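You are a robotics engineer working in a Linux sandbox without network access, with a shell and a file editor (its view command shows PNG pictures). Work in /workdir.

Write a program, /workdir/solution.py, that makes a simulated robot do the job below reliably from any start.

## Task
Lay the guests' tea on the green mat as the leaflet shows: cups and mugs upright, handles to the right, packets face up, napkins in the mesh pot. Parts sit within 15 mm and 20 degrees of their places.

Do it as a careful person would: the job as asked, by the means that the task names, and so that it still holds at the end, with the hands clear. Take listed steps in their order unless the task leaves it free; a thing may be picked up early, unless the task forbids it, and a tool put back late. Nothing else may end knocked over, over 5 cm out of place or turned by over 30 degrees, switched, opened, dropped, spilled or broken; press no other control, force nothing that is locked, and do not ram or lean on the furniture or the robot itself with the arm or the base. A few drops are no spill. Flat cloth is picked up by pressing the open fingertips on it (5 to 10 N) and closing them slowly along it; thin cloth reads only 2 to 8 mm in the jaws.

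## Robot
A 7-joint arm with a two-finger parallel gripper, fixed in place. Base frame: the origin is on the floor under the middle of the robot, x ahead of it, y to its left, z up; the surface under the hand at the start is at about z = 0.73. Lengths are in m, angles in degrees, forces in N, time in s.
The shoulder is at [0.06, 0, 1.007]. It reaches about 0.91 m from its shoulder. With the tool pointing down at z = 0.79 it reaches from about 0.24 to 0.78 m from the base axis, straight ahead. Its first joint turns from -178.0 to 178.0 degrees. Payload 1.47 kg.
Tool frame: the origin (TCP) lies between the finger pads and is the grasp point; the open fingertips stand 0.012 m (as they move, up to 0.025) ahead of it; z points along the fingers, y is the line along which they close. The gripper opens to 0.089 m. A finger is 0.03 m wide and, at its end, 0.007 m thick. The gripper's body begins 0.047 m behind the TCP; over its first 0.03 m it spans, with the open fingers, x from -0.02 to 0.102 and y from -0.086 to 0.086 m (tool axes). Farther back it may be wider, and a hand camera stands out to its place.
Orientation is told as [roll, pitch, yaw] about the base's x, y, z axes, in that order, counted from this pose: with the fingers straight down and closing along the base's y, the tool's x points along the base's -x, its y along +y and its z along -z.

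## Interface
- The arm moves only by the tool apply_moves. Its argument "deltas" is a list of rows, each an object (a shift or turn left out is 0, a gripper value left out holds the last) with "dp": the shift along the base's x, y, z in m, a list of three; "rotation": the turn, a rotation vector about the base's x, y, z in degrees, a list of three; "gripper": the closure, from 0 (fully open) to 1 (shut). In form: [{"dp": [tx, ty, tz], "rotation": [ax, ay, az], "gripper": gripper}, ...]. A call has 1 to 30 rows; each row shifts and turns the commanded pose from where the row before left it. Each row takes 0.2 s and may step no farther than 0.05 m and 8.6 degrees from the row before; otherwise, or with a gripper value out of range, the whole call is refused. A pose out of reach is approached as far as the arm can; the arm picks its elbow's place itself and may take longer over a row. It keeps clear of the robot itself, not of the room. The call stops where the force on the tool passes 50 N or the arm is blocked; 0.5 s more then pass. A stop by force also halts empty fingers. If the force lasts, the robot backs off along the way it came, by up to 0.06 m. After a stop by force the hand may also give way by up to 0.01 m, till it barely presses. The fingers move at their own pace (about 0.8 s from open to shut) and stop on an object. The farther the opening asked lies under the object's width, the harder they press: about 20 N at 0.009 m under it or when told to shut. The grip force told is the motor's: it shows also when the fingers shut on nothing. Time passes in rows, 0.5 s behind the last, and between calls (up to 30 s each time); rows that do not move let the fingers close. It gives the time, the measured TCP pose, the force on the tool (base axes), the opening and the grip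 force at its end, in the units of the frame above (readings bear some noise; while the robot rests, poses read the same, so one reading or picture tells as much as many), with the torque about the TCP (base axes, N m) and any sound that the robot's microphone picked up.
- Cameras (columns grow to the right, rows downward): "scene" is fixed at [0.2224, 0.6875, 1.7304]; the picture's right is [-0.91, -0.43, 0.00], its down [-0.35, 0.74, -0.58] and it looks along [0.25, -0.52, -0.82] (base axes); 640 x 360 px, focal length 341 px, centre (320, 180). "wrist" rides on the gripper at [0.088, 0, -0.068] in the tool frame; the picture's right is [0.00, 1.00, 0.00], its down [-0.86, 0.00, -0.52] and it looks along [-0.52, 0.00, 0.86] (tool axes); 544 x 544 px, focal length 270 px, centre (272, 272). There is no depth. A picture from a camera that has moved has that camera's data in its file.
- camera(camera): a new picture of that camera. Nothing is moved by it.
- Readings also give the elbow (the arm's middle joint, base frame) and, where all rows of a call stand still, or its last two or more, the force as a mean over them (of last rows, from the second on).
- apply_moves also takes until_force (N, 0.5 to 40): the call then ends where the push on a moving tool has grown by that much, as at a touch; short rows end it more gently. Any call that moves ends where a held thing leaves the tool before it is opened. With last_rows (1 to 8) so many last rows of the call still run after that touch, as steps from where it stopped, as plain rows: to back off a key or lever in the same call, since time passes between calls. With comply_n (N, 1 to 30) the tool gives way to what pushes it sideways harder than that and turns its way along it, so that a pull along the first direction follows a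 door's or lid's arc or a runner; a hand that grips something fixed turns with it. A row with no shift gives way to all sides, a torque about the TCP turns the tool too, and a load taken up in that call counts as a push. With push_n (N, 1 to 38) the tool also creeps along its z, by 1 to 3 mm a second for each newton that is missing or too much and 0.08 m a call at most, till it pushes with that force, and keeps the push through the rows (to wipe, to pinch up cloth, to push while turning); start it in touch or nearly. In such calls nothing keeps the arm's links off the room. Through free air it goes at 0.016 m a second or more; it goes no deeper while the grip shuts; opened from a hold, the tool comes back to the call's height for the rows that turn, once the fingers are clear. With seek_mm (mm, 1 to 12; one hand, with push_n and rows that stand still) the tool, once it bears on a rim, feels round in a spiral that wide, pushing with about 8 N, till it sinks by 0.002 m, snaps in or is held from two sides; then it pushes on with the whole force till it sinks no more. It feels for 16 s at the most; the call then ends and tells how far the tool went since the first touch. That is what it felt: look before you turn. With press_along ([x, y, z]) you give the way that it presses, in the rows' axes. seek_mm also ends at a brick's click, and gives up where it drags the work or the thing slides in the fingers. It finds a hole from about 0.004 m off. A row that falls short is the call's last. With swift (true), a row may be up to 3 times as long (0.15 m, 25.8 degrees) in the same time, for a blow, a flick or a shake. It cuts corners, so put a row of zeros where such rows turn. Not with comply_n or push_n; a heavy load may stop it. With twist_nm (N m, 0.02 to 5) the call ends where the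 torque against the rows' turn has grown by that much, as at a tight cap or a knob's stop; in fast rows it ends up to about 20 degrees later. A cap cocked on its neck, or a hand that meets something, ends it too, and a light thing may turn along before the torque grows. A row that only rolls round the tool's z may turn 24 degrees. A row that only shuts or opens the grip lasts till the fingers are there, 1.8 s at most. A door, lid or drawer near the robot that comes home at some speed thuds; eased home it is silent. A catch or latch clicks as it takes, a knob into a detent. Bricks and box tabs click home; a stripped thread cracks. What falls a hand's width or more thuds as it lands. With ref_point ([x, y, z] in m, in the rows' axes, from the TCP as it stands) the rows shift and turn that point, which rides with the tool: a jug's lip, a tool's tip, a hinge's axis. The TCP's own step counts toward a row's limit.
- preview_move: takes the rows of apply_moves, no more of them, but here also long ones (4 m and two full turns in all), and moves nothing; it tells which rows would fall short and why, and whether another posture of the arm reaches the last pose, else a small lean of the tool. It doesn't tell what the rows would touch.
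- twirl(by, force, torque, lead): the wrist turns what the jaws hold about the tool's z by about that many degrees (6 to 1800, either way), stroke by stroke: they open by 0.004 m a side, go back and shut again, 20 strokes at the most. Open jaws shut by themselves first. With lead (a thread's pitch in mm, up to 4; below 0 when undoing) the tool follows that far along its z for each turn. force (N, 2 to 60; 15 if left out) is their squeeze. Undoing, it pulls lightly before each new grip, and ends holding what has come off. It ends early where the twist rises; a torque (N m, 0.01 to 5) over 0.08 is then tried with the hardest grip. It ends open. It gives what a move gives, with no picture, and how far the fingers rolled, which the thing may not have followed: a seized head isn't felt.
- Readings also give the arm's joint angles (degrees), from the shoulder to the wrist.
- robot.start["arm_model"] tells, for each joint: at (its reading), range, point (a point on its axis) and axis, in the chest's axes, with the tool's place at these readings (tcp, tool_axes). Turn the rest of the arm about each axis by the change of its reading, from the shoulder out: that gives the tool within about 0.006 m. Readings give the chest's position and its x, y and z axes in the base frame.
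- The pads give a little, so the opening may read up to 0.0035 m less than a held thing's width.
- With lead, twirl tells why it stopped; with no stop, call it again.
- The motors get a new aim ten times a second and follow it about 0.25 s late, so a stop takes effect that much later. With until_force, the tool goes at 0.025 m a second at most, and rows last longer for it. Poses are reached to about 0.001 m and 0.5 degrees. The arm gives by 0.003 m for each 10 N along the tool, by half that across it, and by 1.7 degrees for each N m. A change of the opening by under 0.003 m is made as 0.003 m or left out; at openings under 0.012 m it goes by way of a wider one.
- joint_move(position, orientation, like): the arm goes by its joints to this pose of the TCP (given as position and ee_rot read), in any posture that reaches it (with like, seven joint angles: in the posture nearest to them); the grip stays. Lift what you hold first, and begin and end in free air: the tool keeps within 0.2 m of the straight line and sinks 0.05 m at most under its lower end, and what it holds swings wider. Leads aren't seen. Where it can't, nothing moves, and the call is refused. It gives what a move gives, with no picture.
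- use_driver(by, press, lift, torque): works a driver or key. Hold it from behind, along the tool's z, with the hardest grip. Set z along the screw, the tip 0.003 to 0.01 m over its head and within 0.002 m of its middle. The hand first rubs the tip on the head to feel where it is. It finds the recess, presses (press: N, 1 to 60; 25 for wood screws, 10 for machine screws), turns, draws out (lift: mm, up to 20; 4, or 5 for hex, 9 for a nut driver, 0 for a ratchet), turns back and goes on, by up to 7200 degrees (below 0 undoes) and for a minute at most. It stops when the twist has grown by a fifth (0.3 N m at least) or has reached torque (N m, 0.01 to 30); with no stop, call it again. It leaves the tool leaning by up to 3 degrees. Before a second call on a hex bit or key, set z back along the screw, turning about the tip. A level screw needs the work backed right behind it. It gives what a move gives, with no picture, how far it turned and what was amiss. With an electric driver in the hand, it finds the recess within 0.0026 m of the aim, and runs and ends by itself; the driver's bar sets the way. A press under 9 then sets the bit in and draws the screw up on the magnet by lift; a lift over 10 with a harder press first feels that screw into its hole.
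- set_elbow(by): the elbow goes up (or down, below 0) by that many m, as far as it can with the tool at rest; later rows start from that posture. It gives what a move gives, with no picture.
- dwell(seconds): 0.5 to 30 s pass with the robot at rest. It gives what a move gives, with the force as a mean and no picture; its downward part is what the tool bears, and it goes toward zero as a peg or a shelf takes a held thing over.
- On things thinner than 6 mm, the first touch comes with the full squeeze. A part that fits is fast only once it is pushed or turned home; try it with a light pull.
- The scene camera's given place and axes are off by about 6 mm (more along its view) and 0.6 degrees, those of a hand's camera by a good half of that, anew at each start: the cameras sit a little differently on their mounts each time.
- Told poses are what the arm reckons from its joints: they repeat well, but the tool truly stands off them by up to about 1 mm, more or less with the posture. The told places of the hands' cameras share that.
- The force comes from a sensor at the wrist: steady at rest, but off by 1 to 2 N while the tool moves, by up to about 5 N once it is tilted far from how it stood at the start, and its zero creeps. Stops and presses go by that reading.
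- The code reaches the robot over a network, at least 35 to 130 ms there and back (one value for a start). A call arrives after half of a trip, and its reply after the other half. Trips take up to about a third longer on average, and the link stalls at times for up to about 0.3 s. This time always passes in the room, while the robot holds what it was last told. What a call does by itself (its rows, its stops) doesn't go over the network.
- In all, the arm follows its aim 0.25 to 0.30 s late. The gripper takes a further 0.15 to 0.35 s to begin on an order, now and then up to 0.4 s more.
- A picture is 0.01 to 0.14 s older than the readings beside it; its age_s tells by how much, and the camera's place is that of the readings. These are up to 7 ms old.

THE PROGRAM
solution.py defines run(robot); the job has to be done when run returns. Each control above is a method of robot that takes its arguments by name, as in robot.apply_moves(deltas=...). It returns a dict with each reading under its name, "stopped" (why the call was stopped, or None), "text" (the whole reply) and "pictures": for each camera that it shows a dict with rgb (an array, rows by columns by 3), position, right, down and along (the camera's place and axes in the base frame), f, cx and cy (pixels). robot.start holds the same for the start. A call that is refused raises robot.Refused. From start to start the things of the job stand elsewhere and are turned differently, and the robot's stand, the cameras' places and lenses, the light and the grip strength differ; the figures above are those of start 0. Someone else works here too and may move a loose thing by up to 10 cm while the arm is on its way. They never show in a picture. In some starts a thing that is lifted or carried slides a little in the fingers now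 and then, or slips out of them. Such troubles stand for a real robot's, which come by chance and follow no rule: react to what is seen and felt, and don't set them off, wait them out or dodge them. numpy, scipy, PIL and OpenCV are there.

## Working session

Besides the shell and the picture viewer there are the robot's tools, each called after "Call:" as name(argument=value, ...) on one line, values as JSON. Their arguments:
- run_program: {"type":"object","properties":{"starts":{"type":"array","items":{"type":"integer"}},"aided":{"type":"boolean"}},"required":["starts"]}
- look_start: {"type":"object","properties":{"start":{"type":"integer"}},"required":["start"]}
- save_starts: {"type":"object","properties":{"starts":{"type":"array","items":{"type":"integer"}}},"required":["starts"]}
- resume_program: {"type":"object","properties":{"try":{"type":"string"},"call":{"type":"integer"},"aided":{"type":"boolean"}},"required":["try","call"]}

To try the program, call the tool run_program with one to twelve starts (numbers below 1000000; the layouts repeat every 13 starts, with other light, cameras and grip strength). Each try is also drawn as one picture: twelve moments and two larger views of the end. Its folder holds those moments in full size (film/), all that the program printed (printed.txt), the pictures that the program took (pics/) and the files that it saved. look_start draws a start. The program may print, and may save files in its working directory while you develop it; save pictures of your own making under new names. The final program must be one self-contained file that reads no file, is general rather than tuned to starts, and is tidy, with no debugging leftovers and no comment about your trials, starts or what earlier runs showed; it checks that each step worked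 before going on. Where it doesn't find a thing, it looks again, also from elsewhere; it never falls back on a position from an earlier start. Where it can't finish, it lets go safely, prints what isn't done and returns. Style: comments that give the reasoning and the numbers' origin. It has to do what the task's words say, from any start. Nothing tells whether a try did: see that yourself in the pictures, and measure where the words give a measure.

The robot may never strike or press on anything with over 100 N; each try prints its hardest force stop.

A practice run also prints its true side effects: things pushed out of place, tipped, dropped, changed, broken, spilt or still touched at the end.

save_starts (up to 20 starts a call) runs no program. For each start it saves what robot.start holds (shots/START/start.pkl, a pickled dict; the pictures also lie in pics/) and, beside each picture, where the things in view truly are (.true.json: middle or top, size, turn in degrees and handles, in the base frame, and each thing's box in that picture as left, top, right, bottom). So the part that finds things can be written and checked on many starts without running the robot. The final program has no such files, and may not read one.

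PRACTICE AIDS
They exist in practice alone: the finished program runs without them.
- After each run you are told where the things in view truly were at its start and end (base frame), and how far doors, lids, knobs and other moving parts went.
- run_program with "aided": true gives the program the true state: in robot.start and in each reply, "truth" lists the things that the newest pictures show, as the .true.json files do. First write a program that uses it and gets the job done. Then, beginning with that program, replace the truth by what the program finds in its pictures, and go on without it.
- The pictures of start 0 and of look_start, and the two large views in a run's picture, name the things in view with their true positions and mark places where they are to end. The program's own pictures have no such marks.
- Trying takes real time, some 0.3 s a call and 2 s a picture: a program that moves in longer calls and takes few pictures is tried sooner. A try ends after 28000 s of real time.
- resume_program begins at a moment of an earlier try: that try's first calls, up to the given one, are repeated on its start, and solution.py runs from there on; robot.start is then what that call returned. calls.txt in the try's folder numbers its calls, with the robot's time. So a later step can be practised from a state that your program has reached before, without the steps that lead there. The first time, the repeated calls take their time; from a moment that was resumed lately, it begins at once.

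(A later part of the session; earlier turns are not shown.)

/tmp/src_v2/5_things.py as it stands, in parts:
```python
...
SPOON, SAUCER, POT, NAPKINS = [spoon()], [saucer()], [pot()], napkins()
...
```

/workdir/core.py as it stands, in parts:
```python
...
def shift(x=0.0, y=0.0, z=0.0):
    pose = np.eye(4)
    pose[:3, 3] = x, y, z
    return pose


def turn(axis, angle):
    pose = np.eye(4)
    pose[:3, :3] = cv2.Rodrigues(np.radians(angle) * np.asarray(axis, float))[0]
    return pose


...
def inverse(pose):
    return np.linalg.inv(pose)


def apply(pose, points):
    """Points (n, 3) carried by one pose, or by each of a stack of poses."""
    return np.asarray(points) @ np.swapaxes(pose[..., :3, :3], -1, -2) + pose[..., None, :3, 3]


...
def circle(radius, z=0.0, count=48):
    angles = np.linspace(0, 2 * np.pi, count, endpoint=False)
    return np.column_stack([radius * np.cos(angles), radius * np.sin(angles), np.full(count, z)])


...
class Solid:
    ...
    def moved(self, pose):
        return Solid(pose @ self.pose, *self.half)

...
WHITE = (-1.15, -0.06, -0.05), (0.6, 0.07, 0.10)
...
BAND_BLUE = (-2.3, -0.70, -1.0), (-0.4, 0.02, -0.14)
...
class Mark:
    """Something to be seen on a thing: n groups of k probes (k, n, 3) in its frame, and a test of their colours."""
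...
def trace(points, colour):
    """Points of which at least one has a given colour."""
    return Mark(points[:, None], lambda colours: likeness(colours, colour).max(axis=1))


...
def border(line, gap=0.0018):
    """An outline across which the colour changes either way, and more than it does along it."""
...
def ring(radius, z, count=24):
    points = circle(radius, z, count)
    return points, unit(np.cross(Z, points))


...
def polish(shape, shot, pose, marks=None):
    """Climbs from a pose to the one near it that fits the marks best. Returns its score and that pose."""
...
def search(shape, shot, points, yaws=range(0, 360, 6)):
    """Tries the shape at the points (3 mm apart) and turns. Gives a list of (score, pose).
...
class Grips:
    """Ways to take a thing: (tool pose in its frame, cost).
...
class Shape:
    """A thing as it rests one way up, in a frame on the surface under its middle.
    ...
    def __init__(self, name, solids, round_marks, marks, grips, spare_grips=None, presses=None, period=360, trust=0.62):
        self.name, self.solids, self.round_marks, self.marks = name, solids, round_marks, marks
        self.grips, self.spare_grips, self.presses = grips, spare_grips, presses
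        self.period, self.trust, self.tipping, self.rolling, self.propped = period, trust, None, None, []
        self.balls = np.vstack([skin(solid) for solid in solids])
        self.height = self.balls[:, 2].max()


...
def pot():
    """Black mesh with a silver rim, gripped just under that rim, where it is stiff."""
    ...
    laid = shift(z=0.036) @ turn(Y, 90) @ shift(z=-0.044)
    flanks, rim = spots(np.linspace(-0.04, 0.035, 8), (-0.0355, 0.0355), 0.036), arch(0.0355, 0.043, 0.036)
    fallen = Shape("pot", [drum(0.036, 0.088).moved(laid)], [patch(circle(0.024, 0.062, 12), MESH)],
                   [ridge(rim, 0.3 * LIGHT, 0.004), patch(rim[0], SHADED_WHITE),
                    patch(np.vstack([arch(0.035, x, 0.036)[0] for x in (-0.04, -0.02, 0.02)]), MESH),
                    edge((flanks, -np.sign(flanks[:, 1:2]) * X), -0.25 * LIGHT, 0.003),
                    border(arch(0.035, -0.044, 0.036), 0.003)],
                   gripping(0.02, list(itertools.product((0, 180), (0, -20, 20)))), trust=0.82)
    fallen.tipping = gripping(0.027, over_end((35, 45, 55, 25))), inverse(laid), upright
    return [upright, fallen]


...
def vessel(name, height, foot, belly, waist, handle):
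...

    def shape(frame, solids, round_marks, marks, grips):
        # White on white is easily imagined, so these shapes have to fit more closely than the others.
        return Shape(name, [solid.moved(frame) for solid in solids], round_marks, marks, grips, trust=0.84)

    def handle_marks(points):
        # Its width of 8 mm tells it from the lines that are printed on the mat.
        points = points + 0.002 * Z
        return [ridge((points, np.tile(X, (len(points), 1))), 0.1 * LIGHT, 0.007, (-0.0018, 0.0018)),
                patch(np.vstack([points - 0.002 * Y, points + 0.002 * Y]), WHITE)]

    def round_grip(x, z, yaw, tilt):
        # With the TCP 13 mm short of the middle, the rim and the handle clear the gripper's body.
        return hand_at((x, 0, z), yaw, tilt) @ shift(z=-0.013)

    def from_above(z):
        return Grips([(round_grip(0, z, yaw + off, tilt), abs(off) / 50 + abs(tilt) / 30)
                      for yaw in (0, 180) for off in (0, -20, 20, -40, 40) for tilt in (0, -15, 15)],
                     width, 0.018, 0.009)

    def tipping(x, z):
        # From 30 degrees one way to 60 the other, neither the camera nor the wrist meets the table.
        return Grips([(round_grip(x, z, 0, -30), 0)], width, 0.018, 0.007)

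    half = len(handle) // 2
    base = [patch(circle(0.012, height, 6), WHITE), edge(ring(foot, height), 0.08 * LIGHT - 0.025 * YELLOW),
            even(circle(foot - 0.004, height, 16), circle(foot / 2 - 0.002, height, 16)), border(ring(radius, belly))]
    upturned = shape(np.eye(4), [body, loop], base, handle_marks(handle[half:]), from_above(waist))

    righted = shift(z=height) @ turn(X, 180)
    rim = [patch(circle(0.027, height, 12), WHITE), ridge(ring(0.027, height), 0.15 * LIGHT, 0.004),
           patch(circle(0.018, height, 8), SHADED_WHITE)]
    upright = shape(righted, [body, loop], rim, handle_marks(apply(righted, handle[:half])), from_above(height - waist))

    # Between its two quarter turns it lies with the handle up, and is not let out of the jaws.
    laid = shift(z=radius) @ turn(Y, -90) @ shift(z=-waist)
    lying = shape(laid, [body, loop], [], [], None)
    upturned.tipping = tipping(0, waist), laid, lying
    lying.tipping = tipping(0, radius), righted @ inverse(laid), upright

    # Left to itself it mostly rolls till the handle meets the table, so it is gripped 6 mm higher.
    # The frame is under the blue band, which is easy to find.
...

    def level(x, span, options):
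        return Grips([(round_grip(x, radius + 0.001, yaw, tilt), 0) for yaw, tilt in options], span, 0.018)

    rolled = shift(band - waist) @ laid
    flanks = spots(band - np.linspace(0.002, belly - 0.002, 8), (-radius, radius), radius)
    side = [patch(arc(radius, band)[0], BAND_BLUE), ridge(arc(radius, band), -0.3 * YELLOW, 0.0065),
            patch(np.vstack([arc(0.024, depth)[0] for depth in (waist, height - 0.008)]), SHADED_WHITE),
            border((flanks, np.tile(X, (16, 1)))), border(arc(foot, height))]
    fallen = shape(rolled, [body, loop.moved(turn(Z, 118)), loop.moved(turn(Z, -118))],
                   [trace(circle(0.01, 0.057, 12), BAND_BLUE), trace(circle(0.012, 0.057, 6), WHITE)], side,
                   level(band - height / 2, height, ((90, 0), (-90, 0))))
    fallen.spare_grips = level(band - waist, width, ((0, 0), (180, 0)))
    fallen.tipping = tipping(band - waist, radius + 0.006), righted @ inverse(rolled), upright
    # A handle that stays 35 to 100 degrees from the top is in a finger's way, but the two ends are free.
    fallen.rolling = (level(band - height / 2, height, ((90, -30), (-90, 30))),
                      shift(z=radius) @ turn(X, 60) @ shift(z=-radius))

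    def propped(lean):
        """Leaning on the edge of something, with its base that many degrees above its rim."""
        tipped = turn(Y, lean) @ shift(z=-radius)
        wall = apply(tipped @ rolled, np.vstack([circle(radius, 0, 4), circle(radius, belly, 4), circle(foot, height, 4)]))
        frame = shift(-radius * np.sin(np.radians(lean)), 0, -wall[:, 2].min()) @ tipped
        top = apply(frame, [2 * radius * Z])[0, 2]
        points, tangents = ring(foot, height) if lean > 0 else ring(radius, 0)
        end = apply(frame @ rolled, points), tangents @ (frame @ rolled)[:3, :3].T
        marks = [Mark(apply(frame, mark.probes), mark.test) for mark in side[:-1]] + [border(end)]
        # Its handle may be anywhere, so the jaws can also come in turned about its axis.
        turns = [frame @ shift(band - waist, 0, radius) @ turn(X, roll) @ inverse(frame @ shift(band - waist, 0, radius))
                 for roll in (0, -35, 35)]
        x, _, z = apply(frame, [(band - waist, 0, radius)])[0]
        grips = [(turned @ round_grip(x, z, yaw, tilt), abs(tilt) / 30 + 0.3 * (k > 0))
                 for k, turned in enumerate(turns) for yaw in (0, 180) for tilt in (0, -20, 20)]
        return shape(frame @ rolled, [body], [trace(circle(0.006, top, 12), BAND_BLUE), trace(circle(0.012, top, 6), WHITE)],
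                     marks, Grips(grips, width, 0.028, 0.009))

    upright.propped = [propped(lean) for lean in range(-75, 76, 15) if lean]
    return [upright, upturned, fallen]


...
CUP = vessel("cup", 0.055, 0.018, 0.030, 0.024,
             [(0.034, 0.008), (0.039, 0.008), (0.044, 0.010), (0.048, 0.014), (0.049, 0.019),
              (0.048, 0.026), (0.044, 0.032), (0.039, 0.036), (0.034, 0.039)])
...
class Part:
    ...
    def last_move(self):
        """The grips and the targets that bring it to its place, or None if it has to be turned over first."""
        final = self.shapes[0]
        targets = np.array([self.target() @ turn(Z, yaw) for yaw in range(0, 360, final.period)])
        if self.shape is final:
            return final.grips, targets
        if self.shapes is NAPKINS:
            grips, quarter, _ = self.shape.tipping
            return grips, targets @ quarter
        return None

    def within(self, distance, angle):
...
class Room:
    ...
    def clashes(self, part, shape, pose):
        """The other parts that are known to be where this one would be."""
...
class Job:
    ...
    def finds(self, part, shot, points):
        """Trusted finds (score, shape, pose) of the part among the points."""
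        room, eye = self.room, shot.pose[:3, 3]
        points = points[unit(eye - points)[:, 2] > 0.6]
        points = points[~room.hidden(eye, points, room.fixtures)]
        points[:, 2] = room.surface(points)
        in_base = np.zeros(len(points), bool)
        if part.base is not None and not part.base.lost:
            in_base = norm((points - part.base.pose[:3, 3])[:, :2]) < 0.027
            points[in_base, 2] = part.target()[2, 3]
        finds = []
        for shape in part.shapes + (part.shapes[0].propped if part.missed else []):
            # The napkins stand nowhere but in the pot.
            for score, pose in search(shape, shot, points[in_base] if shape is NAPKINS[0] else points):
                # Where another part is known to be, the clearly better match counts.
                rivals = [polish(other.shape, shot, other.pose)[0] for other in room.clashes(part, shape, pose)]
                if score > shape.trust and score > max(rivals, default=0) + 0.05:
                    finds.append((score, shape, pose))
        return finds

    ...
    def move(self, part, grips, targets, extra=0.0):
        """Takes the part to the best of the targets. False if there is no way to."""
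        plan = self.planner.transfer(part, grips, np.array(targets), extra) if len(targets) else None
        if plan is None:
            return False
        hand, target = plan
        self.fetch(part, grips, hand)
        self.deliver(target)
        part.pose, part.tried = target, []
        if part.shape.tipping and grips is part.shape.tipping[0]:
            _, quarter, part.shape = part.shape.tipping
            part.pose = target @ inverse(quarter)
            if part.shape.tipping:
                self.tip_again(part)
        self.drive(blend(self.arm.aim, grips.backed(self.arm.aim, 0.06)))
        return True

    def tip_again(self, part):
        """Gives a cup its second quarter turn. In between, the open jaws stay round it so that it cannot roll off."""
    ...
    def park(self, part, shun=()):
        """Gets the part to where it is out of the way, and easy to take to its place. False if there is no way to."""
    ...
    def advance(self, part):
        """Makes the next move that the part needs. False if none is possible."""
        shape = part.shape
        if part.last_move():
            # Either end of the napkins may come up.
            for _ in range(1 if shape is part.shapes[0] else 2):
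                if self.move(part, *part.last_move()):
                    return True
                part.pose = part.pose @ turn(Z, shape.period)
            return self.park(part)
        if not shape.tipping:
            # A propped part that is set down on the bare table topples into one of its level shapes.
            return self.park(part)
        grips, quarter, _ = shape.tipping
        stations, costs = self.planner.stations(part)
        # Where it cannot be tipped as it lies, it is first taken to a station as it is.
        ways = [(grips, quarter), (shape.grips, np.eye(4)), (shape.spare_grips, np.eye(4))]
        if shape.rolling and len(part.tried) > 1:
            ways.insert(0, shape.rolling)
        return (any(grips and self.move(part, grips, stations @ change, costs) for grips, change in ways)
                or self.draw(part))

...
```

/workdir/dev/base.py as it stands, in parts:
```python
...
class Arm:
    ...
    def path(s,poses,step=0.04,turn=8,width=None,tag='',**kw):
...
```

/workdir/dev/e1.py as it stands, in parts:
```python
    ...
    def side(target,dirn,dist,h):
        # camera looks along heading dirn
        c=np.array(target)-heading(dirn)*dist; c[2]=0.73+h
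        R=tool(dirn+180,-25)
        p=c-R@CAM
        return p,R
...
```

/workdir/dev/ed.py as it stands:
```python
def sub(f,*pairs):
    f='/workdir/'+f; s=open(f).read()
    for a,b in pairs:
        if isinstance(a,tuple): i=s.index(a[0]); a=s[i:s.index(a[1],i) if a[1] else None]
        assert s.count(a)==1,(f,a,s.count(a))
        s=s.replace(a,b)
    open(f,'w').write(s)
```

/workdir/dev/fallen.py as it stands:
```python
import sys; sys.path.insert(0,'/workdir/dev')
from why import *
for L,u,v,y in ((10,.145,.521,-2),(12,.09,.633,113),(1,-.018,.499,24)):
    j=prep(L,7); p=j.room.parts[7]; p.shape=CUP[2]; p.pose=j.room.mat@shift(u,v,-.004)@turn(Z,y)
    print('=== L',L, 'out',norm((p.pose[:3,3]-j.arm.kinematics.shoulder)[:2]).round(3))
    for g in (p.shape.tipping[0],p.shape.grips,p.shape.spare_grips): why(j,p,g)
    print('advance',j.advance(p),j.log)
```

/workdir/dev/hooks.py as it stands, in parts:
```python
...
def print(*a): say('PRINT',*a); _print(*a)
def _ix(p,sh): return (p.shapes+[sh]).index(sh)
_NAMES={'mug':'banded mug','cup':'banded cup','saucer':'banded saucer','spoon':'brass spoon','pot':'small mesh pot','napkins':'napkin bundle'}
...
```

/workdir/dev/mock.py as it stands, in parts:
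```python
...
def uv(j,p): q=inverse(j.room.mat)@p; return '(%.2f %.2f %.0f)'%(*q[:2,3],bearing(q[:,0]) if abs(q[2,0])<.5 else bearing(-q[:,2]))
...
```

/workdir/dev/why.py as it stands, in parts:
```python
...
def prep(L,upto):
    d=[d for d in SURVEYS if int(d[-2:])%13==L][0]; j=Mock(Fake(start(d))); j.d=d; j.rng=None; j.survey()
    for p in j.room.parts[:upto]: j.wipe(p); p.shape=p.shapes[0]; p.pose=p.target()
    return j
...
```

View /workdir/view/s.png

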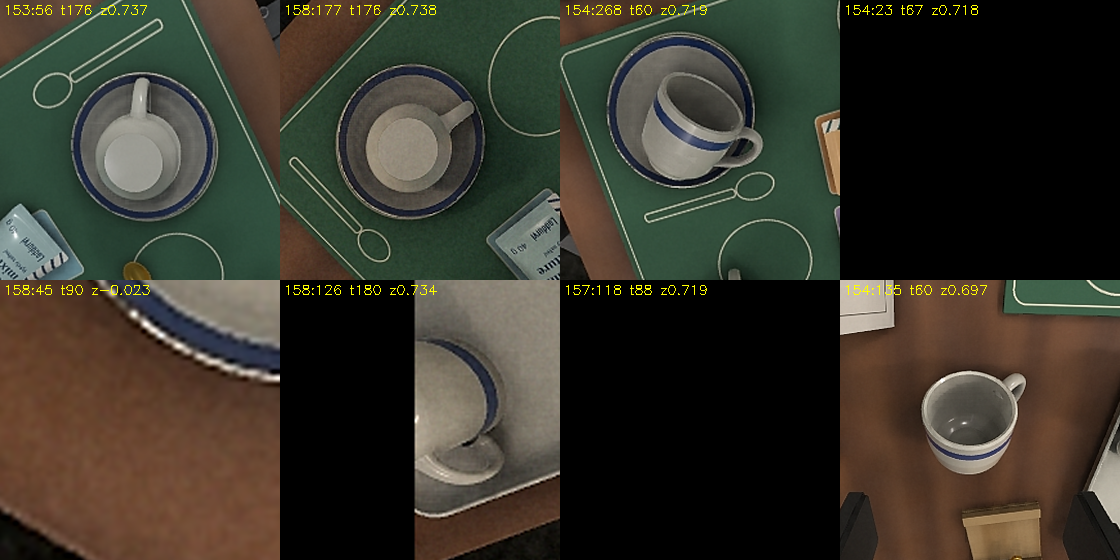

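```bash
cd /workdir; cat > /tmp/e.py <<'EOF'
import sys; sys.path.insert(0,'/workdir/dev')
from ed import sub
sub('src/5_things.py',
(('    def propped(lean):','    upright.propped ='),
'''    def propped(lean):
        """On its narrowing wall or on the edge of something, with its base that many degrees above its rim."""
        wall = np.vstack([circle(radius, 0, 4), circle(radius, belly, 4), circle(foot, height, 4)])
        leaning = shift(-radius * np.sin(np.radians(lean))) @ turn(Y, lean) @ shift(z=-radius)
        leaning = shift(z=-apply(leaning @ rolled, wall)[:, 2].min()) @ leaning
        frame = leaning @ rolled
        top, (x, _, z) = apply(leaning, [2 * radius * Z])[0, 2], apply(frame, [waist * Z])[0]
        points, tangents = ring(foot, height) if lean > 0 else ring(radius, 0)
        marks = [Mark(apply(leaning, mark.probes), mark.test) for mark in side[:-1]]
        marks.append(border((apply(frame, points), tangents @ frame[:3, :3].T)))
        # Its handle may be anywhere, so the jaws can also come in turned about its axis.
        options = [(frame @ turn(Z, roll) @ inverse(frame) @ round_grip(x, z, yaw, tilt), abs(roll) / 100)
                   for roll in (0, -35, 35) for yaw in ((180, 0) if lean > 0 else (0, 180)) for tilt in (-20, 0, 20)]
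        result = shape(frame, [body], band_marks(0.006, top), marks, Grips(options, width, 0.028, 0.009))
        # It is tipped onto the end that is the lower one already.
        ending, level_shape = (np.eye(4), upturned) if lean > 0 else (righted, upright)
        result.tipping = Grips(options, width, 0.028, 0.009), ending @ inverse(frame), level_shape
        return result

'''),
('''    def level(x, span, options):
        return Grips([(round_grip(x, radius + 0.001, yaw, tilt), 0) for yaw, tilt in options], span, 0.018)
''','''    def band_marks(spread, top):
        return [trace(circle(spread, top, 12), BAND_BLUE), trace(circle(0.012, top, 6), WHITE)]

    def level(x, span, options):
        return Grips([(round_grip(x, radius + 0.001, yaw, tilt), abs(tilt) / 30) for yaw, tilt in options], span, 0.018)
'''),
(('''    fallen = shape(rolled, [body''','''    fallen.tipping ='''),
'''    fallen = shape(rolled, [body, loop.moved(turn(Z, 118)), loop.moved(turn(Z, -118))], band_marks(0.01, 0.057), side,
                   level(band - height / 2, height, itertools.product((90, -90), (0, 20, 35, 50))))
    fallen.spare_grips = level(band - waist, width, itertools.product((0, 180), (0, -20, 20, 35, 50)))
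'''),
('''    def shape(frame, solids, round_marks, marks, grips):
        # White on white is easily imagined, so these shapes have to fit more closely than the others.
        return Shape(name, [solid.moved(frame) for solid in solids], round_marks, marks, grips, trust=0.84)
''','''    def shape(frame, solids, *marks_and_grips):
        # White on white is easily imagined, so these shapes have to fit more closely than the others.
        return Shape(name, [solid.moved(frame) for solid in solids], *marks_and_grips, trust=0.84)
'''),
('''        return Grips([(round_grip(0, z, yaw + off, tilt), abs(off) / 50 + abs(tilt) / 30)
                      for yaw in (0, 180) for off in (0, -20, 20, -40, 40) for tilt in (0, -15, 15)],
                     width, 0.018, 0.009)
''','''        """The grips and the spare grips."""
        return [Grips([(round_grip(0, z, yaw + off, tilt), abs(off) / 50 + abs(tilt) / 30)
                       for yaw in (0, 180) for off in (0, -20, 20, -40, 40) for tilt in tilts], width, 0.018, 0.009)
                for tilts in ((0, -15, 15), (-30, 30, 45))]
'''),
('handle_marks(handle[half:]), from_above(waist))','handle_marks(handle[half:]), *from_above(waist))'),
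('''handle_marks(apply(righted, handle[:half])), from_above(height - waist))''','''handle_marks(apply(righted, handle[:half])),
                    *from_above(height - waist))'''),
('''        if self.shapes is NAPKINS:
            grips, quarter, _ = self.shape.tipping
            return grips, targets @ quarter
        return None
''','''        grips, quarter, _ = self.shape.tipping
        return (grips, targets @ quarter) if self.shapes is NAPKINS else None
'''),
('''        self.period, self.trust, self.tipping, self.rolling, self.propped = period, trust, None, None, []
''','''        self.period, self.trust = period, trust
        self.tipping, self.rolling, self.propped = None, None, []
'''),
)
sub('src/8_job.py',
('''        if not shape.tipping:
            # A propped part that is set down on the bare table topples into one of its level shapes.
            return self.park(part)
''',''),
('''            if part.shape.tipping:
                self.tip_again(part)''','''            if part.shape.grips is None:
                self.tip_again(part)'''),
(('''        finds = []
        for shape in part.shapes +''','''                if score > shape.trust and'''),
'''        finds, propped = [], part.shapes[0].propped if part.missed else []
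        for shape in part.shapes + propped:
            # The napkins stand nowhere but in the pot.
            for score, pose in search(shape, shot, points[in_base] if shape is NAPKINS[0] else points):
                # Where another part is known to be, the clearly better match counts. But a missed cup
                # may have fallen on a saucer; an empty saucer scores up to 0.9 as a cup.
                rivals = [0.87 if propped and other.shapes is SAUCER else polish(other.shape, shot, other.pose)[0]
                          for other in room.clashes(part, shape, pose)]
'''))
EOF
python3 /tmp/e.py; cat >> dev/hooks.py <<'EOF'
_rc=Job.recover; _dn=[0]
def _rc2(s):
    if 'no grip' in str(__import__('sys').exc_info()[1]) and _dn[0]<12:
        r=s.room; _dn[0]+=1
        _pk.dump(dict(mat=r.mat,fix=r.fixtures,votes=r.votes,cells=r.cells,tag=s.robot.tag,parts=[((p.shapes+p.shapes[0].propped+[FACE_DOWN]).index(p.shape),p.pose,p.lost,p.tried,p.parked) for p in r.parts],q=s.arm.joints,aim=s.arm.aim),open('room%03d.pkl'%s.robot.n,'wb'))
    _rc(s)
Job.recover=_rc2
EOF
sed -i 's/def _ix(p,sh): return (p.shapes+\[sh\]).index(sh)/def _ix(p,sh): return (p.shapes+p.shapes[0].propped+[sh]).index(sh)/' dev/wrap.py
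./build.sh dev hooks edge; awk 'length>120' core.py; N=2 python3 dev/fallen.py
cat > dev/prop.py <<'EOF'
import sys; sys.path.insert(0,'/workdir/dev')
from why import *
for L,u,v,y,k in ((10,.0,.35,-2,3),(12,-.05,-.3,113,1),(1,.05,-.3,24,6),(3,.0,.3,200,8),(5,.0,.3,-70,4),(5,.0,.3,-70,5),(5,.0,.3,70,0),(5,.0,.3,70,9)):
    j=prep(L,7); p=j.room.parts[7]; p.shape=CUP[0].propped[k]; p.pose=j.room.mat@shift(u,v,-.004)@turn(Z,y); t=time.time()
    print('L',L,k,'advance',j.advance(p),j.log,(p.shapes+[p.shape]).index(p.shape),uv(j,p.pose),p.pose[2].round(3),'%.0fs'%(time.time()-t))
EOF
python3 dev/prop.py
```

```text
2200 solution.py
=== L 10 out 0.756
cup (0.14 0.52 -2) base [0.571 0.557] reach 0 hover 0 finite 0 of 1
cup (0.14 0.52 -2) base [0.571 0.557] reach 3 hover 3 finite 3 of 8
   [-0.02  -0.004  0.042] yaw 90 dir [ 0.01  0.34 -0.94] [ 44  58   3  66  17  43 -54] True f 0.026 b 0.050 fl 0.080 c 0.00
   [-0.02  -0.007  0.041] yaw 90 dir [ 0.02  0.57 -0.82] [ 39  54   8  78  40  28 -79] True f 0.025 b 0.050 fl 0.067 c 0.00
cup (0.14 0.52 -2) base [0.571 0.557] reach 4 hover 4 finite 4 of 10
   [-0.021  0.     0.042] yaw 0 dir [ 0.34 -0.01 -0.94] [ 54  62  -2  58 -19  50  66] True f 0.045 b 0.050 fl 0.080 c 0.00
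   [-0.024  0.     0.041] yaw 0 dir [ 0.57 -0.02 -0.82] [ 59  58  -6  70 -40  39  87] True f 0.048 b 0.050 fl 0.067 c 0.00
advance True ['cup2 (0.14 0.52 -2) lean20 -> (-0.07 -0.36 -30) h 65/60/65 n51']
=== L 12 out 0.768
cup (0.09 0.63 113) base [0.516 0.618] reach 0 hover 0 finite 0 of 1
cup (0.09 0.63 113) base [0.516 0.618] reach 2 hover 2 finite 2 of 8
   [-0.02   0.004  0.042] yaw -90 dir [ 0.31  0.13 -0.94] [ 56  60  -2  63 -13  41  41] True f 0.050 b 0.050 fl 0.080 c 0.00
   [-0.02   0.007  0.041] yaw -90 dir [ 0.53  0.22 -0.82] [ 61  55 -10  79 -34  20  64] True f 0.050 b 0.050 fl 0.067 c 0.97
cup (0.09 0.63 113) base [0.516 0.618] reach 4 hover 2 finite 2 of 10
   [-0.024  0.     0.041] yaw 0 dir [-0.22  0.53 -0.82] [ 42  67   5  52  36  53 -90] True f 0.050 b 0.050 fl 0.067 c 0.00
   [-0.026  0.     0.038] yaw 0 dir [-0.3   0.7  -0.64] [  38   68    6   56   55   54 -107] True f 0.050 b 0.050 fl 0.047 c 0.17
advance True ['cup2 (0.09 0.63 113) lean20 -> (-0.07 -0.32 -30) h 47/59/65 n56']
=== L 1 out 0.637
cup (-0.02 0.50 24) base [0.409 0.533] reach 0 hover 0 finite 0 of 1
cup (-0.02 0.50 24) base [0.409 0.533] reach 7 hover 6 finite 6 of 8
   [-0.02   0.     0.043] yaw 90 dir [ 0.  0. -1.] [ 58  42   0  89   0  49 -56] True f 0.033 b 0.049 fl 0.090 c 0.00
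   [-0.02  -0.004  0.042] yaw 90 dir [-0.14  0.31 -0.94] [ 51  38   3 101  28  35 -83] True f 0.022 b 0.037 fl 0.080 c 0.00
cup (-0.02 0.50 24) base [0.409 0.533] reach 7 hover 7 finite 6 of 10
   [-0.016  0.     0.043] yaw 0 dir [ 0. -0. -1.] [58 43  0 88  0 49 34] True f 0.050 b 0.050 fl 0.090 c 0.00
   [-0.012  0.     0.042] yaw -0 dir [-0.31 -0.14 -0.94] [53 62  1 53  9 83 27] True f 0.050 b 0.050 fl 0.063 c 0.00
advance True ['cup2 (-0.02 0.50 24) lean0 -> (-0.07 -0.36 -30) h 61/56/61 n55']
L 10 3 advance True ['cup3 (0.00 0.35 -2) lean0 -> (-0.04 -0.39 -180) h 67/56/68 n41'] 0 (-0.02 -0.39 0) [0.   0.   1.   0.73] 4s
L 12 1 advance True ['cup3 (-0.05 -0.30 113) lean0 -> (-0.07 -0.32 -150) h 49/48/50 n21'] 0 (-0.07 -0.32 30) [0.   0.   1.   0.73] 2s
L 1 6 advance True ['cup3 (0.05 -0.30 24) lean20 -> (0.07 -0.36 -120) h 49/49/51 n27'] 1 (0.08 -0.34 60) [-0.    0.    1.    0.73] 2s
L 3 8 advance True ['cup3 (0.00 0.30 -160) lean0 -> (-0.00 -0.30 30) h 67/58/67 n58'] 1 (0.01 -0.29 -150) [0.   0.   1.   0.73] 3s
L 5 4 advance True ['cup3 (0.00 0.30 -70) lean20 -> (0.00 -0.34 -180) h 68/55/68 n37'] 0 (0.03 -0.34 0) [-0.   -0.    1.    0.73] 3s
L 5 5 advance True ['cup3 (0.00 0.30 -70) lean20 -> (0.12 -0.29 60) h 68/56/68 n38'] 1 (0.10 -0.32 -120) [0.   0.   1.   0.73] 3s
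L 5 0 advance True ['cup3 (0.00 0.30 70) lean20 -> (-0.08 -0.28 -120) h 67/60/67 n36'] 0 (-0.09 -0.29 60) [0.   0.   1.   0.73] 3s
L 5 9 advance True ['cup3 (0.00 0.30 70) lean9 -> (-0.06 -0.25 90) h 67/59/67 n31'] 1 (-0.06 -0.27 90) [-0.    0.    1.    0.73] 2s
```

Call:
run_program(starts=[159,160,161,162,167,170], aided=true)

```text
start 159: the program ran to its end; ended at 530 s after 273 calls; force stops 0; side effects: none; picture: runs/048_start159/film.png
truly, at the start (base frame, m): banded saucer middle [0.345, -0.268, 0.74], turned -121.0 degrees; banded cup middle [0.32, 0.4, 0.762], turned -169.0 degrees; banded mug middle [0.427, 0.408, 0.77], turned -169.0 degrees; brass spoon middle [0.666, 0.346, 0.733], turned -115.0 degrees; banded saucer middle [0.314, -0.433, 0.74], turned 41.0 degrees; banded cup middle [0.327, 0.308, 0.762], turned -178.0 degrees; banded mug middle [0.434, 0.317, 0.77], turned -178.0 degrees; brass spoon middle [0.499, 0.116, 0.737], turned -126.0 degrees; orange snack packet middle [0.506, -0.366, 0.741], turned -88.0 degrees; purple snack packet middle [0.483, -0.451, 0.741], turned -84.0 degrees; blue snack packet middle [0.499, -0.289, 0.741], turned -89.0 degrees; small mesh pot middle [0.573, 0.278, 0.774], turned -176.0 degrees; napkin bundle middle [0.662, -0.337, 0.739], turned -26.0 degrees; green tea mat middle [0.427, -0.015, 0.732], turned -90.0 degrees; tea setting leaflet middle [0.702, 0.003, 0.863], turned -90.0 degrees
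truly, at the end (base frame, m): banded saucer middle [0.46, -0.428, 0.74], turned -75.0 degrees; banded cup middle [0.32, 0.4, 0.762], turned -169.0 degrees; banded mug middle [0.427, 0.408, 0.77], turned -169.0 degrees; brass spoon middle [0.666, 0.346, 0.733], turned -115.0 degrees; banded saucer middle [0.314, -0.433, 0.74], turned 41.0 degrees; banded cup middle [0.327, 0.308, 0.762], turned -178.0 degrees; banded mug middle [0.58, -0.006, 0.771], turned 180.0 degrees; brass spoon middle [0.41, 0.006, 0.737], turned -90.0 degrees; orange snack packet middle [0.364, -0.308, 0.741], turned -90.0 degrees; purple snack packet middle [0.53, -0.284, 0.741], turned -90.0 degrees; blue snack packet middle [0.51, -0.09, 0.745], turned -90.0 degrees; small mesh pot middle [0.289, 0.507, 0.774], turned -176.0 degrees; tea setting leaflet middle [0.702, 0.003, 0.863], turned -90.0 degrees; green tea mat middle [0.427, -0.015, 0.732], turned -90.0 degrees; spoon rest middle [0.561, 0.379, 0.735], turned -90.0 degrees; cup tray middle [0.381, 0.359, 0.738], turned -85.0 degrees
truly, parts that move: yellow mailer right inner wall turns from 90 (shut) to 0 (open) degrees: 0 at the start, 0 to 0 on the way, 0 at the end
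s,votes=r.votes,cells=r.cells,tag=s.robot.tag,parts=[((p.shapes+p.shapes[0].propped+[FACE_DOWN]).index(p.shape),p.pose,p.lost,p.tried,p.parked) for p in r.parts],q=s.arm.joints,aim=s.arm.aim),open('room%03d.pkl'%s.robot.n,'wb'))
    ~~~~~~~~^^^^^^^^^^^^^^^^^^^^^^^^^^^^^^^^^^^^^^^^^^^^^^^^^^^^^^^^^^^^^^^^^^^^^^^^^^^^^^^^^^^^^^^^^^^^^^^^^^^^^^^^^^^^^^^^^^^^^^^^^^^^^^^^^^^^^^^^^^^^^^^^^^^^^^^^^^^^^^^^^^^^^^^^^^^^^^^^^^^^^^^^^^^^^^^^^^^^^^^^^^^^^^^^^^^^^^^^^^^^^^^^^^^^^^^^^^^^^^^^^^^^^^^^^^^^^^^^^
_pickle.PicklingError: Can't pickle <class '<run_path>.Solid'>: import of module '<run_path>' failed

start 160: the program ran to its end; ended at 2194 s after 1156 calls; force stops 1, the hardest at 50 N; side effects: none; picture: runs/048_start160/film.png
truly, at the start (base frame, m): banded saucer middle [0.34, -0.147, 0.74], turned 180.0 degrees; banded cup middle [0.317, 0.515, 0.762], turned -172.0 degrees; banded mug middle [0.424, 0.518, 0.77], turned -172.0 degrees; brass spoon middle [0.475, 0.236, 0.737], turned -160.0 degrees; banded saucer middle [0.346, -0.291, 0.74], turned -128.0 degrees; banded cup middle [0.319, 0.423, 0.762], turned 179.0 degrees; banded mug middle [0.427, 0.426, 0.77], turned 179.0 degrees; brass spoon middle [0.397, 0.307, 0.737], turned 178.0 degrees; orange snack packet middle [0.507, -0.209, 0.741], turned -92.0 degrees; purple snack packet middle [0.522, -0.315, 0.741], turned -90.0 degrees; blue snack packet middle [0.504, -0.123, 0.741], turned -89.0 degrees; small mesh pot middle [0.766, 0.423, 0.774], turned 92.0 degrees; napkin bundle middle [0.723, -0.177, 0.739], turned 27.0 degrees; green tea mat middle [0.427, 0.135, 0.732], turned -90.0 degrees; tea setting leaflet middle [0.719, 0.125, 0.863], turned -93.0 degrees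; cup tray middle [0.376, 0.471, 0.738], turned -88.0 degrees
truly, at the end (base frame, m): banded saucer middle [0.352, 0.274, 0.744], turned 120.0 degrees; banded cup middle [0.353, 0.263, 0.766], turned -87.0 degrees; banded mug middle [0.511, 0.289, 0.77], turned -92.0 degrees; brass spoon middle [0.58, -0.205, 0.733], turned -135.0 degrees; banded saucer middle [0.352, 0.028, 0.744], turned -119.0 degrees; banded cup middle [0.354, 0.016, 0.766], turned -87.0 degrees; banded mug middle [0.514, -0.029, 0.77], turned -90.0 degrees; brass spoon middle [0.483, -0.183, 0.733], turned 45.0 degrees; orange snack packet middle [0.51, 0.211, 0.745], turned -90.0 degrees; purple snack packet middle [0.51, 0.135, 0.745], turned -88.0 degrees; blue snack packet middle [0.51, 0.06, 0.745], turned -90.0 degrees; small mesh pot middle [0.766, 0.423, 0.774], turned 92.0 degrees; napkin bundle middle [0.723, -0.177, 0.739], turned 27.0 degrees; green tea mat middle [0.427, 0.135, 0.732], turned -90.0 degrees; tea setting leaflet middle [0.719, 0.125, 0.863], turned -93.0 degrees; cup tray middle [0.377, 0.475, 0.738], turned -88.0 degrees

start 161: the program ran to its end; ended at 2947 s after 1464 calls; force stops 0; side effects: none; picture: runs/048_start161/film.png
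truly, at the start (base frame, m): banded saucer middle [0.328, -0.231, 0.74], turned -111.0 degrees; banded cup middle [0.326, 0.446, 0.762], turned 178.0 degrees; banded mug middle [0.432, 0.43, 0.77], turned 178.0 degrees; brass spoon middle [0.76, 0.398, 0.733], turned -108.0 degrees; banded saucer middle [0.31, -0.386, 0.74], turned -180.0 degrees; banded cup middle [0.313, 0.354, 0.762], turned 169.0 degrees; banded mug middle [0.419, 0.339, 0.77], turned 169.0 degrees; brass spoon middle [0.554, 0.223, 0.737], turned -150.0 degrees; orange snack packet middle [0.485, -0.306, 0.741], turned -86.0 degrees; purple snack packet middle [0.49, -0.407, 0.741], turned -96.0 degrees; blue snack packet middle [0.504, -0.223, 0.741], turned -89.0 degrees; small mesh pot middle [0.573, 0.319, 0.774], turned -178.0 degrees; napkin bundle middle [0.679, -0.321, 0.739], turned -24.0 degrees; green tea mat middle [0.427, 0.035, 0.732], turned -90.0 degrees
truly, at the end (base frame, m): banded saucer middle [0.352, 0.175, 0.744], turned -131.0 degrees; banded cup middle [0.353, 0.162, 0.766], turned -91.0 degrees; banded mug middle [0.513, 0.189, 0.77], turned -88.0 degrees; brass spoon middle [0.76, 0.398, 0.733], turned -108.0 degrees; banded saucer middle [0.355, -0.074, 0.744], turned -180.0 degrees; banded mug middle [0.511, -0.135, 0.77], turned -87.0 degrees; brass spoon middle [0.529, -0.261, 0.733], turned -135.0 degrees; orange snack packet middle [0.51, 0.111, 0.745], turned -91.0 degrees; purple snack packet middle [0.508, 0.037, 0.745], turned -85.0 degrees; blue snack packet middle [0.51, -0.041, 0.745], turned -90.0 degrees; small mesh pot middle [0.577, 0.305, 0.774], turned -167.0 degrees; napkin bundle middle [0.679, -0.321, 0.739], turned -24.0 degrees; green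 tea mat middle [0.427, 0.035, 0.732], turned -90.0 degrees; tea setting leaflet middle [0.737, 0.013, 0.863], turned -96.0 degrees
truly, parts that move: yellow mailer right inner wall turns from 90 (shut) to 0 (open) degrees: 0 at the start, 0 to 0 on the way, 0 at the end; yellow mailer right wall top turns from 90 (shut) to 0 (open) degrees: 0 at the start, 0 to 0 on the way, 0 at the end; yellow mailer right lid wing turns from 90 (shut) to 0 (open) degrees: 0 at the start, 0 to 0 on the way, 0 at the end; yellow mailer right front ear turns from 90 (shut) to 0 (open) degrees: -0 at the start, -0 to -0 on the way, -0 at the end
Not done: the cup: it is nowhere to be seen

start 162: the program ran to its end; ended at 1459 s after 755 calls; force stops 0; side effects: none; picture: runs/048_start162/film.png
truly, at the start (base frame, m): banded saucer middle [0.438, -0.217, 0.74], turned -180.0 degrees; banded cup middle [0.404, 0.462, 0.762], turned -174.0 degrees; banded mug middle [0.511, 0.462, 0.77], turned -174.0 degrees; brass spoon middle [0.448, 0.567, 0.733], turned -173.0 degrees; banded saucer middle [0.445, -0.36, 0.74], turned 101.0 degrees; banded cup middle [0.404, 0.369, 0.762], turned 177.0 degrees; banded mug middle [0.512, 0.37, 0.77], turned 177.0 degrees; brass spoon middle [0.862, 0.335, 0.733], turned -124.0 degrees; orange snack packet middle [0.61, -0.261, 0.741], turned -80.0 degrees; purple snack packet middle [0.589, -0.362, 0.741], turned -85.0 degrees; blue snack packet middle [0.599, -0.173, 0.741], turned -89.0 degrees; small mesh pot middle [0.69, 0.375, 0.774], turned -171.0 degrees; napkin bundle middle [0.767, -0.249, 0.739], turned 11.0 degrees; green tea mat middle [0.527, 0.085, 0.732], turned -90.0 degrees; tea setting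 leaflet middle [0.807, 0.044, 0.863], turned -89.0 degrees
truly, at the end (base frame, m): banded saucer middle [0.452, 0.225, 0.744], turned -119.0 degrees; banded cup middle [0.452, 0.214, 0.766], turned -89.0 degrees; banded mug middle [0.611, 0.239, 0.77], turned -91.0 degrees; brass spoon middle [0.448, 0.557, 0.733], turned 179.0 degrees; banded saucer middle [0.452, -0.02, 0.744], turned 131.0 degrees; banded cup middle [0.452, -0.03, 0.766], turned -88.0 degrees; banded mug middle [0.612, -0.08, 0.77], turned -90.0 degrees; brass spoon middle [0.862, 0.335, 0.733], turned -124.0 degrees; orange snack packet middle [0.609, 0.16, 0.745], turned -90.0 degrees; purple snack packet middle [0.613, 0.087, 0.745], turned -89.0 degrees; blue snack packet middle [0.61, 0.008, 0.745], turned -90.0 degrees; small mesh pot middle [0.708, 0.367, 0.774], turned -176.0 degrees; napkin bundle middle [0.767, -0.249, 0.739], turned 11.0 degrees; green tea mat middle [0.527, 0.085, 0.732], turned -90.0 degrees; tea setting leaflet middle [0.807, 0.044, 0.863], turned -89.0 degrees
truly, parts that move: yellow mailer right inner wall turns from 90 (shut) to 0 (open) degrees: 0 at the start, 0 to 0 on the way, 0 at the end; yellow mailer right wall top turns from 90 (shut) to 0 (open) degrees: 0 at the start, 0 to 0 on the way, 0 at the end

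start 167: the program ran to its end; ended at 4047 s after 2007 calls; force stops 0; side effects: guest mug broken; picture: runs/048_start167/film.png
truly, at the start (base frame, m): banded saucer middle [0.309, -0.305, 0.741], turned 39.0 degrees; banded cup middle [0.321, 0.318, 0.762], turned -177.0 degrees; banded mug middle [0.428, 0.312, 0.77], turned -177.0 degrees; brass spoon middle [0.561, 0.414, 0.743], turned 73.0 degrees; banded saucer middle [0.34, -0.463, 0.74], turned 171.0 degrees; banded cup middle [0.316, 0.226, 0.762], turned 174.0 degrees; banded mug middle [0.423, 0.22, 0.77], turned 174.0 degrees; brass spoon middle [0.743, 0.285, 0.733], turned -125.0 degrees; orange snack packet middle [0.48, -0.406, 0.741], turned -93.0 degrees; purple snack packet middle [0.497, -0.503, 0.741], turned -98.0 degrees; blue snack packet middle [0.504, -0.323, 0.741], turned -89.0 degrees; small mesh pot middle [0.559, 0.225, 0.774], turned 179.0 degrees; napkin bundle middle [0.623, -0.404, 0.739], turned 15.0 degrees; green tea mat middle [0.427, -0.065, 0.732], turned -90.0 degrees; tea setting leaflet middle [0.731, -0.063, 0.863], turned -95.0 degrees
truly, at the end (base frame, m): banded saucer middle [0.352, 0.074, 0.744], turned 48.0 degrees; banded cup middle [0.408, 0.093, 0.777], turned 156.0 degrees; banded saucer middle [0.347, -0.172, 0.744], turned -152.0 degrees; banded cup middle [0.347, -0.181, 0.766], turned -89.0 degrees; banded mug middle [0.513, -0.23, 0.77], turned -88.0 degrees; brass spoon middle [0.743, 0.285, 0.733], turned -125.0 degrees; orange snack packet middle [0.503, 0.007, 0.745], turned -90.0 degrees; purple snack packet middle [0.509, -0.065, 0.745], turned -90.0 degrees; blue snack packet middle [0.51, -0.14, 0.745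], turned -90.0 degrees; small mesh pot middle [0.559, 0.225, 0.774], turned 179.0 degrees; napkin bundle middle [0.623, -0.404, 0.739], turned 15.0 degrees; green tea mat middle [0.427, -0.065, 0.732], turned -90.0 degrees; tea setting leaflet middle [0.731, -0.063, 0.863], turned -95.0 degrees; cup tray middle [0.376, 0.269, 0.738], turned -93.0 degrees
truly, parts that move: yellow mailer right inner wall turns from 90 (shut) to 0 (open) degrees: 0 at the start, 0 to 0 on the way, 0 at the end; yellow mailer right wall top turns from 90 (shut) to 0 (open) degrees: 0 at the start, 0 to 0 on the way, 0 at the end; yellow mailer right lid wing turns from 90 (shut) to 0 (open) degrees: 0 at the start, 0 to 0 on the way, 0 at the end; yellow mailer right back ear turns from 90 (shut) to 0 (open) degrees: 0 at the start, 0 to 0 on the way, 0 at the end; yellow mailer right outer wall turns from 90 (shut) to 0 (open) degrees: -0 at the start, -0 to -0 on the way, -0 at the end
Not done: the mug: it is nowhere to be seen
Not done: the cup: it is nowhere to be seen

start 170: the program ran to its end; ended at 1488 s after 794 calls; force stops 0; side effects: none; picture: runs/048_start170/film.png
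truly, at the start (base frame, m): banded saucer middle [0.327, -0.25, 0.74], turned 180.0 degrees; banded cup middle [0.308, 0.443, 0.762], turned -172.0 degrees; banded mug middle [0.415, 0.446, 0.77], turned -172.0 degrees; brass spoon middle [0.784, 0.28, 0.733], turned 166.0 degrees; banded saucer middle [0.32, -0.4, 0.74], turned 152.0 degrees; banded cup middle [0.311, 0.351, 0.762], turned 179.0 degrees; banded mug middle [0.418, 0.354, 0.77], turned 179.0 degrees; brass spoon middle [0.39, 0.183, 0.737], turned 85.0 degrees; orange snack packet middle [0.492, -0.308, 0.741], turned -88.0 degrees; purple snack packet middle [0.491, -0.41, 0.741], turned -90.0 degrees; blue snack packet middle [0.504, -0.223, 0.741], turned -89.0 degrees; small mesh pot middle [0.579, 0.309, 0.774], turned 166.0 degrees; napkin bundle middle [0.628, -0.34, 0.739], turned -13.0 degrees; green tea mat middle [0.427, 0.035, 0.732], turned -90.0 degrees; tea setting leaflet middle [0.736, 0.016, 0.863], turned -98.0 degrees
truly, at the end (base frame, m): banded saucer middle [0.349, 0.175, 0.744], turned 114.0 degrees; banded cup middle [0.349, 0.165, 0.766], turned -92.0 degrees; banded mug middle [0.511, 0.189, 0.77], turned -92.0 degrees; brass spoon middle [0.784, 0.28, 0.733], turned 166.0 degrees; banded saucer middle [0.353, -0.073, 0.744], turned -179.0 degrees; banded cup middle [0.354, -0.082, 0.766], turned -87.0 degrees; banded mug middle [0.513, -0.129, 0.77], turned -90.0 degrees; brass spoon middle [0.337, 0.055, 0.737], turned 0.0 degrees; orange snack packet middle [0.513, 0.111, 0.745], turned -95.0 degrees; purple snack packet middle [0.506, 0.028, 0.745], turned -98.0 degrees; blue snack packet middle [0.519, -0.04, 0.745], turned -90.0 degrees; small mesh pot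 middle [0.579, 0.309, 0.774], turned 166.0 degrees; napkin bundle middle [0.628, -0.34, 0.739], turned -13.0 degrees; green tea mat middle [0.427, 0.035, 0.732], turned -90.0 degrees; tea setting leaflet middle [0.736, 0.016, 0.863], turned -98.0 degrees
truly, parts that move: yellow mailer right inner wall turns from 90 (shut) to 0 (open) degrees: 0 at the start, 0 to 0 on the way, 0 at the end; yellow mailer right wall top turns from 90 (shut) to 0 (open) degrees: 0 at the start, 0 to 0 on the way, 0 at the end
```

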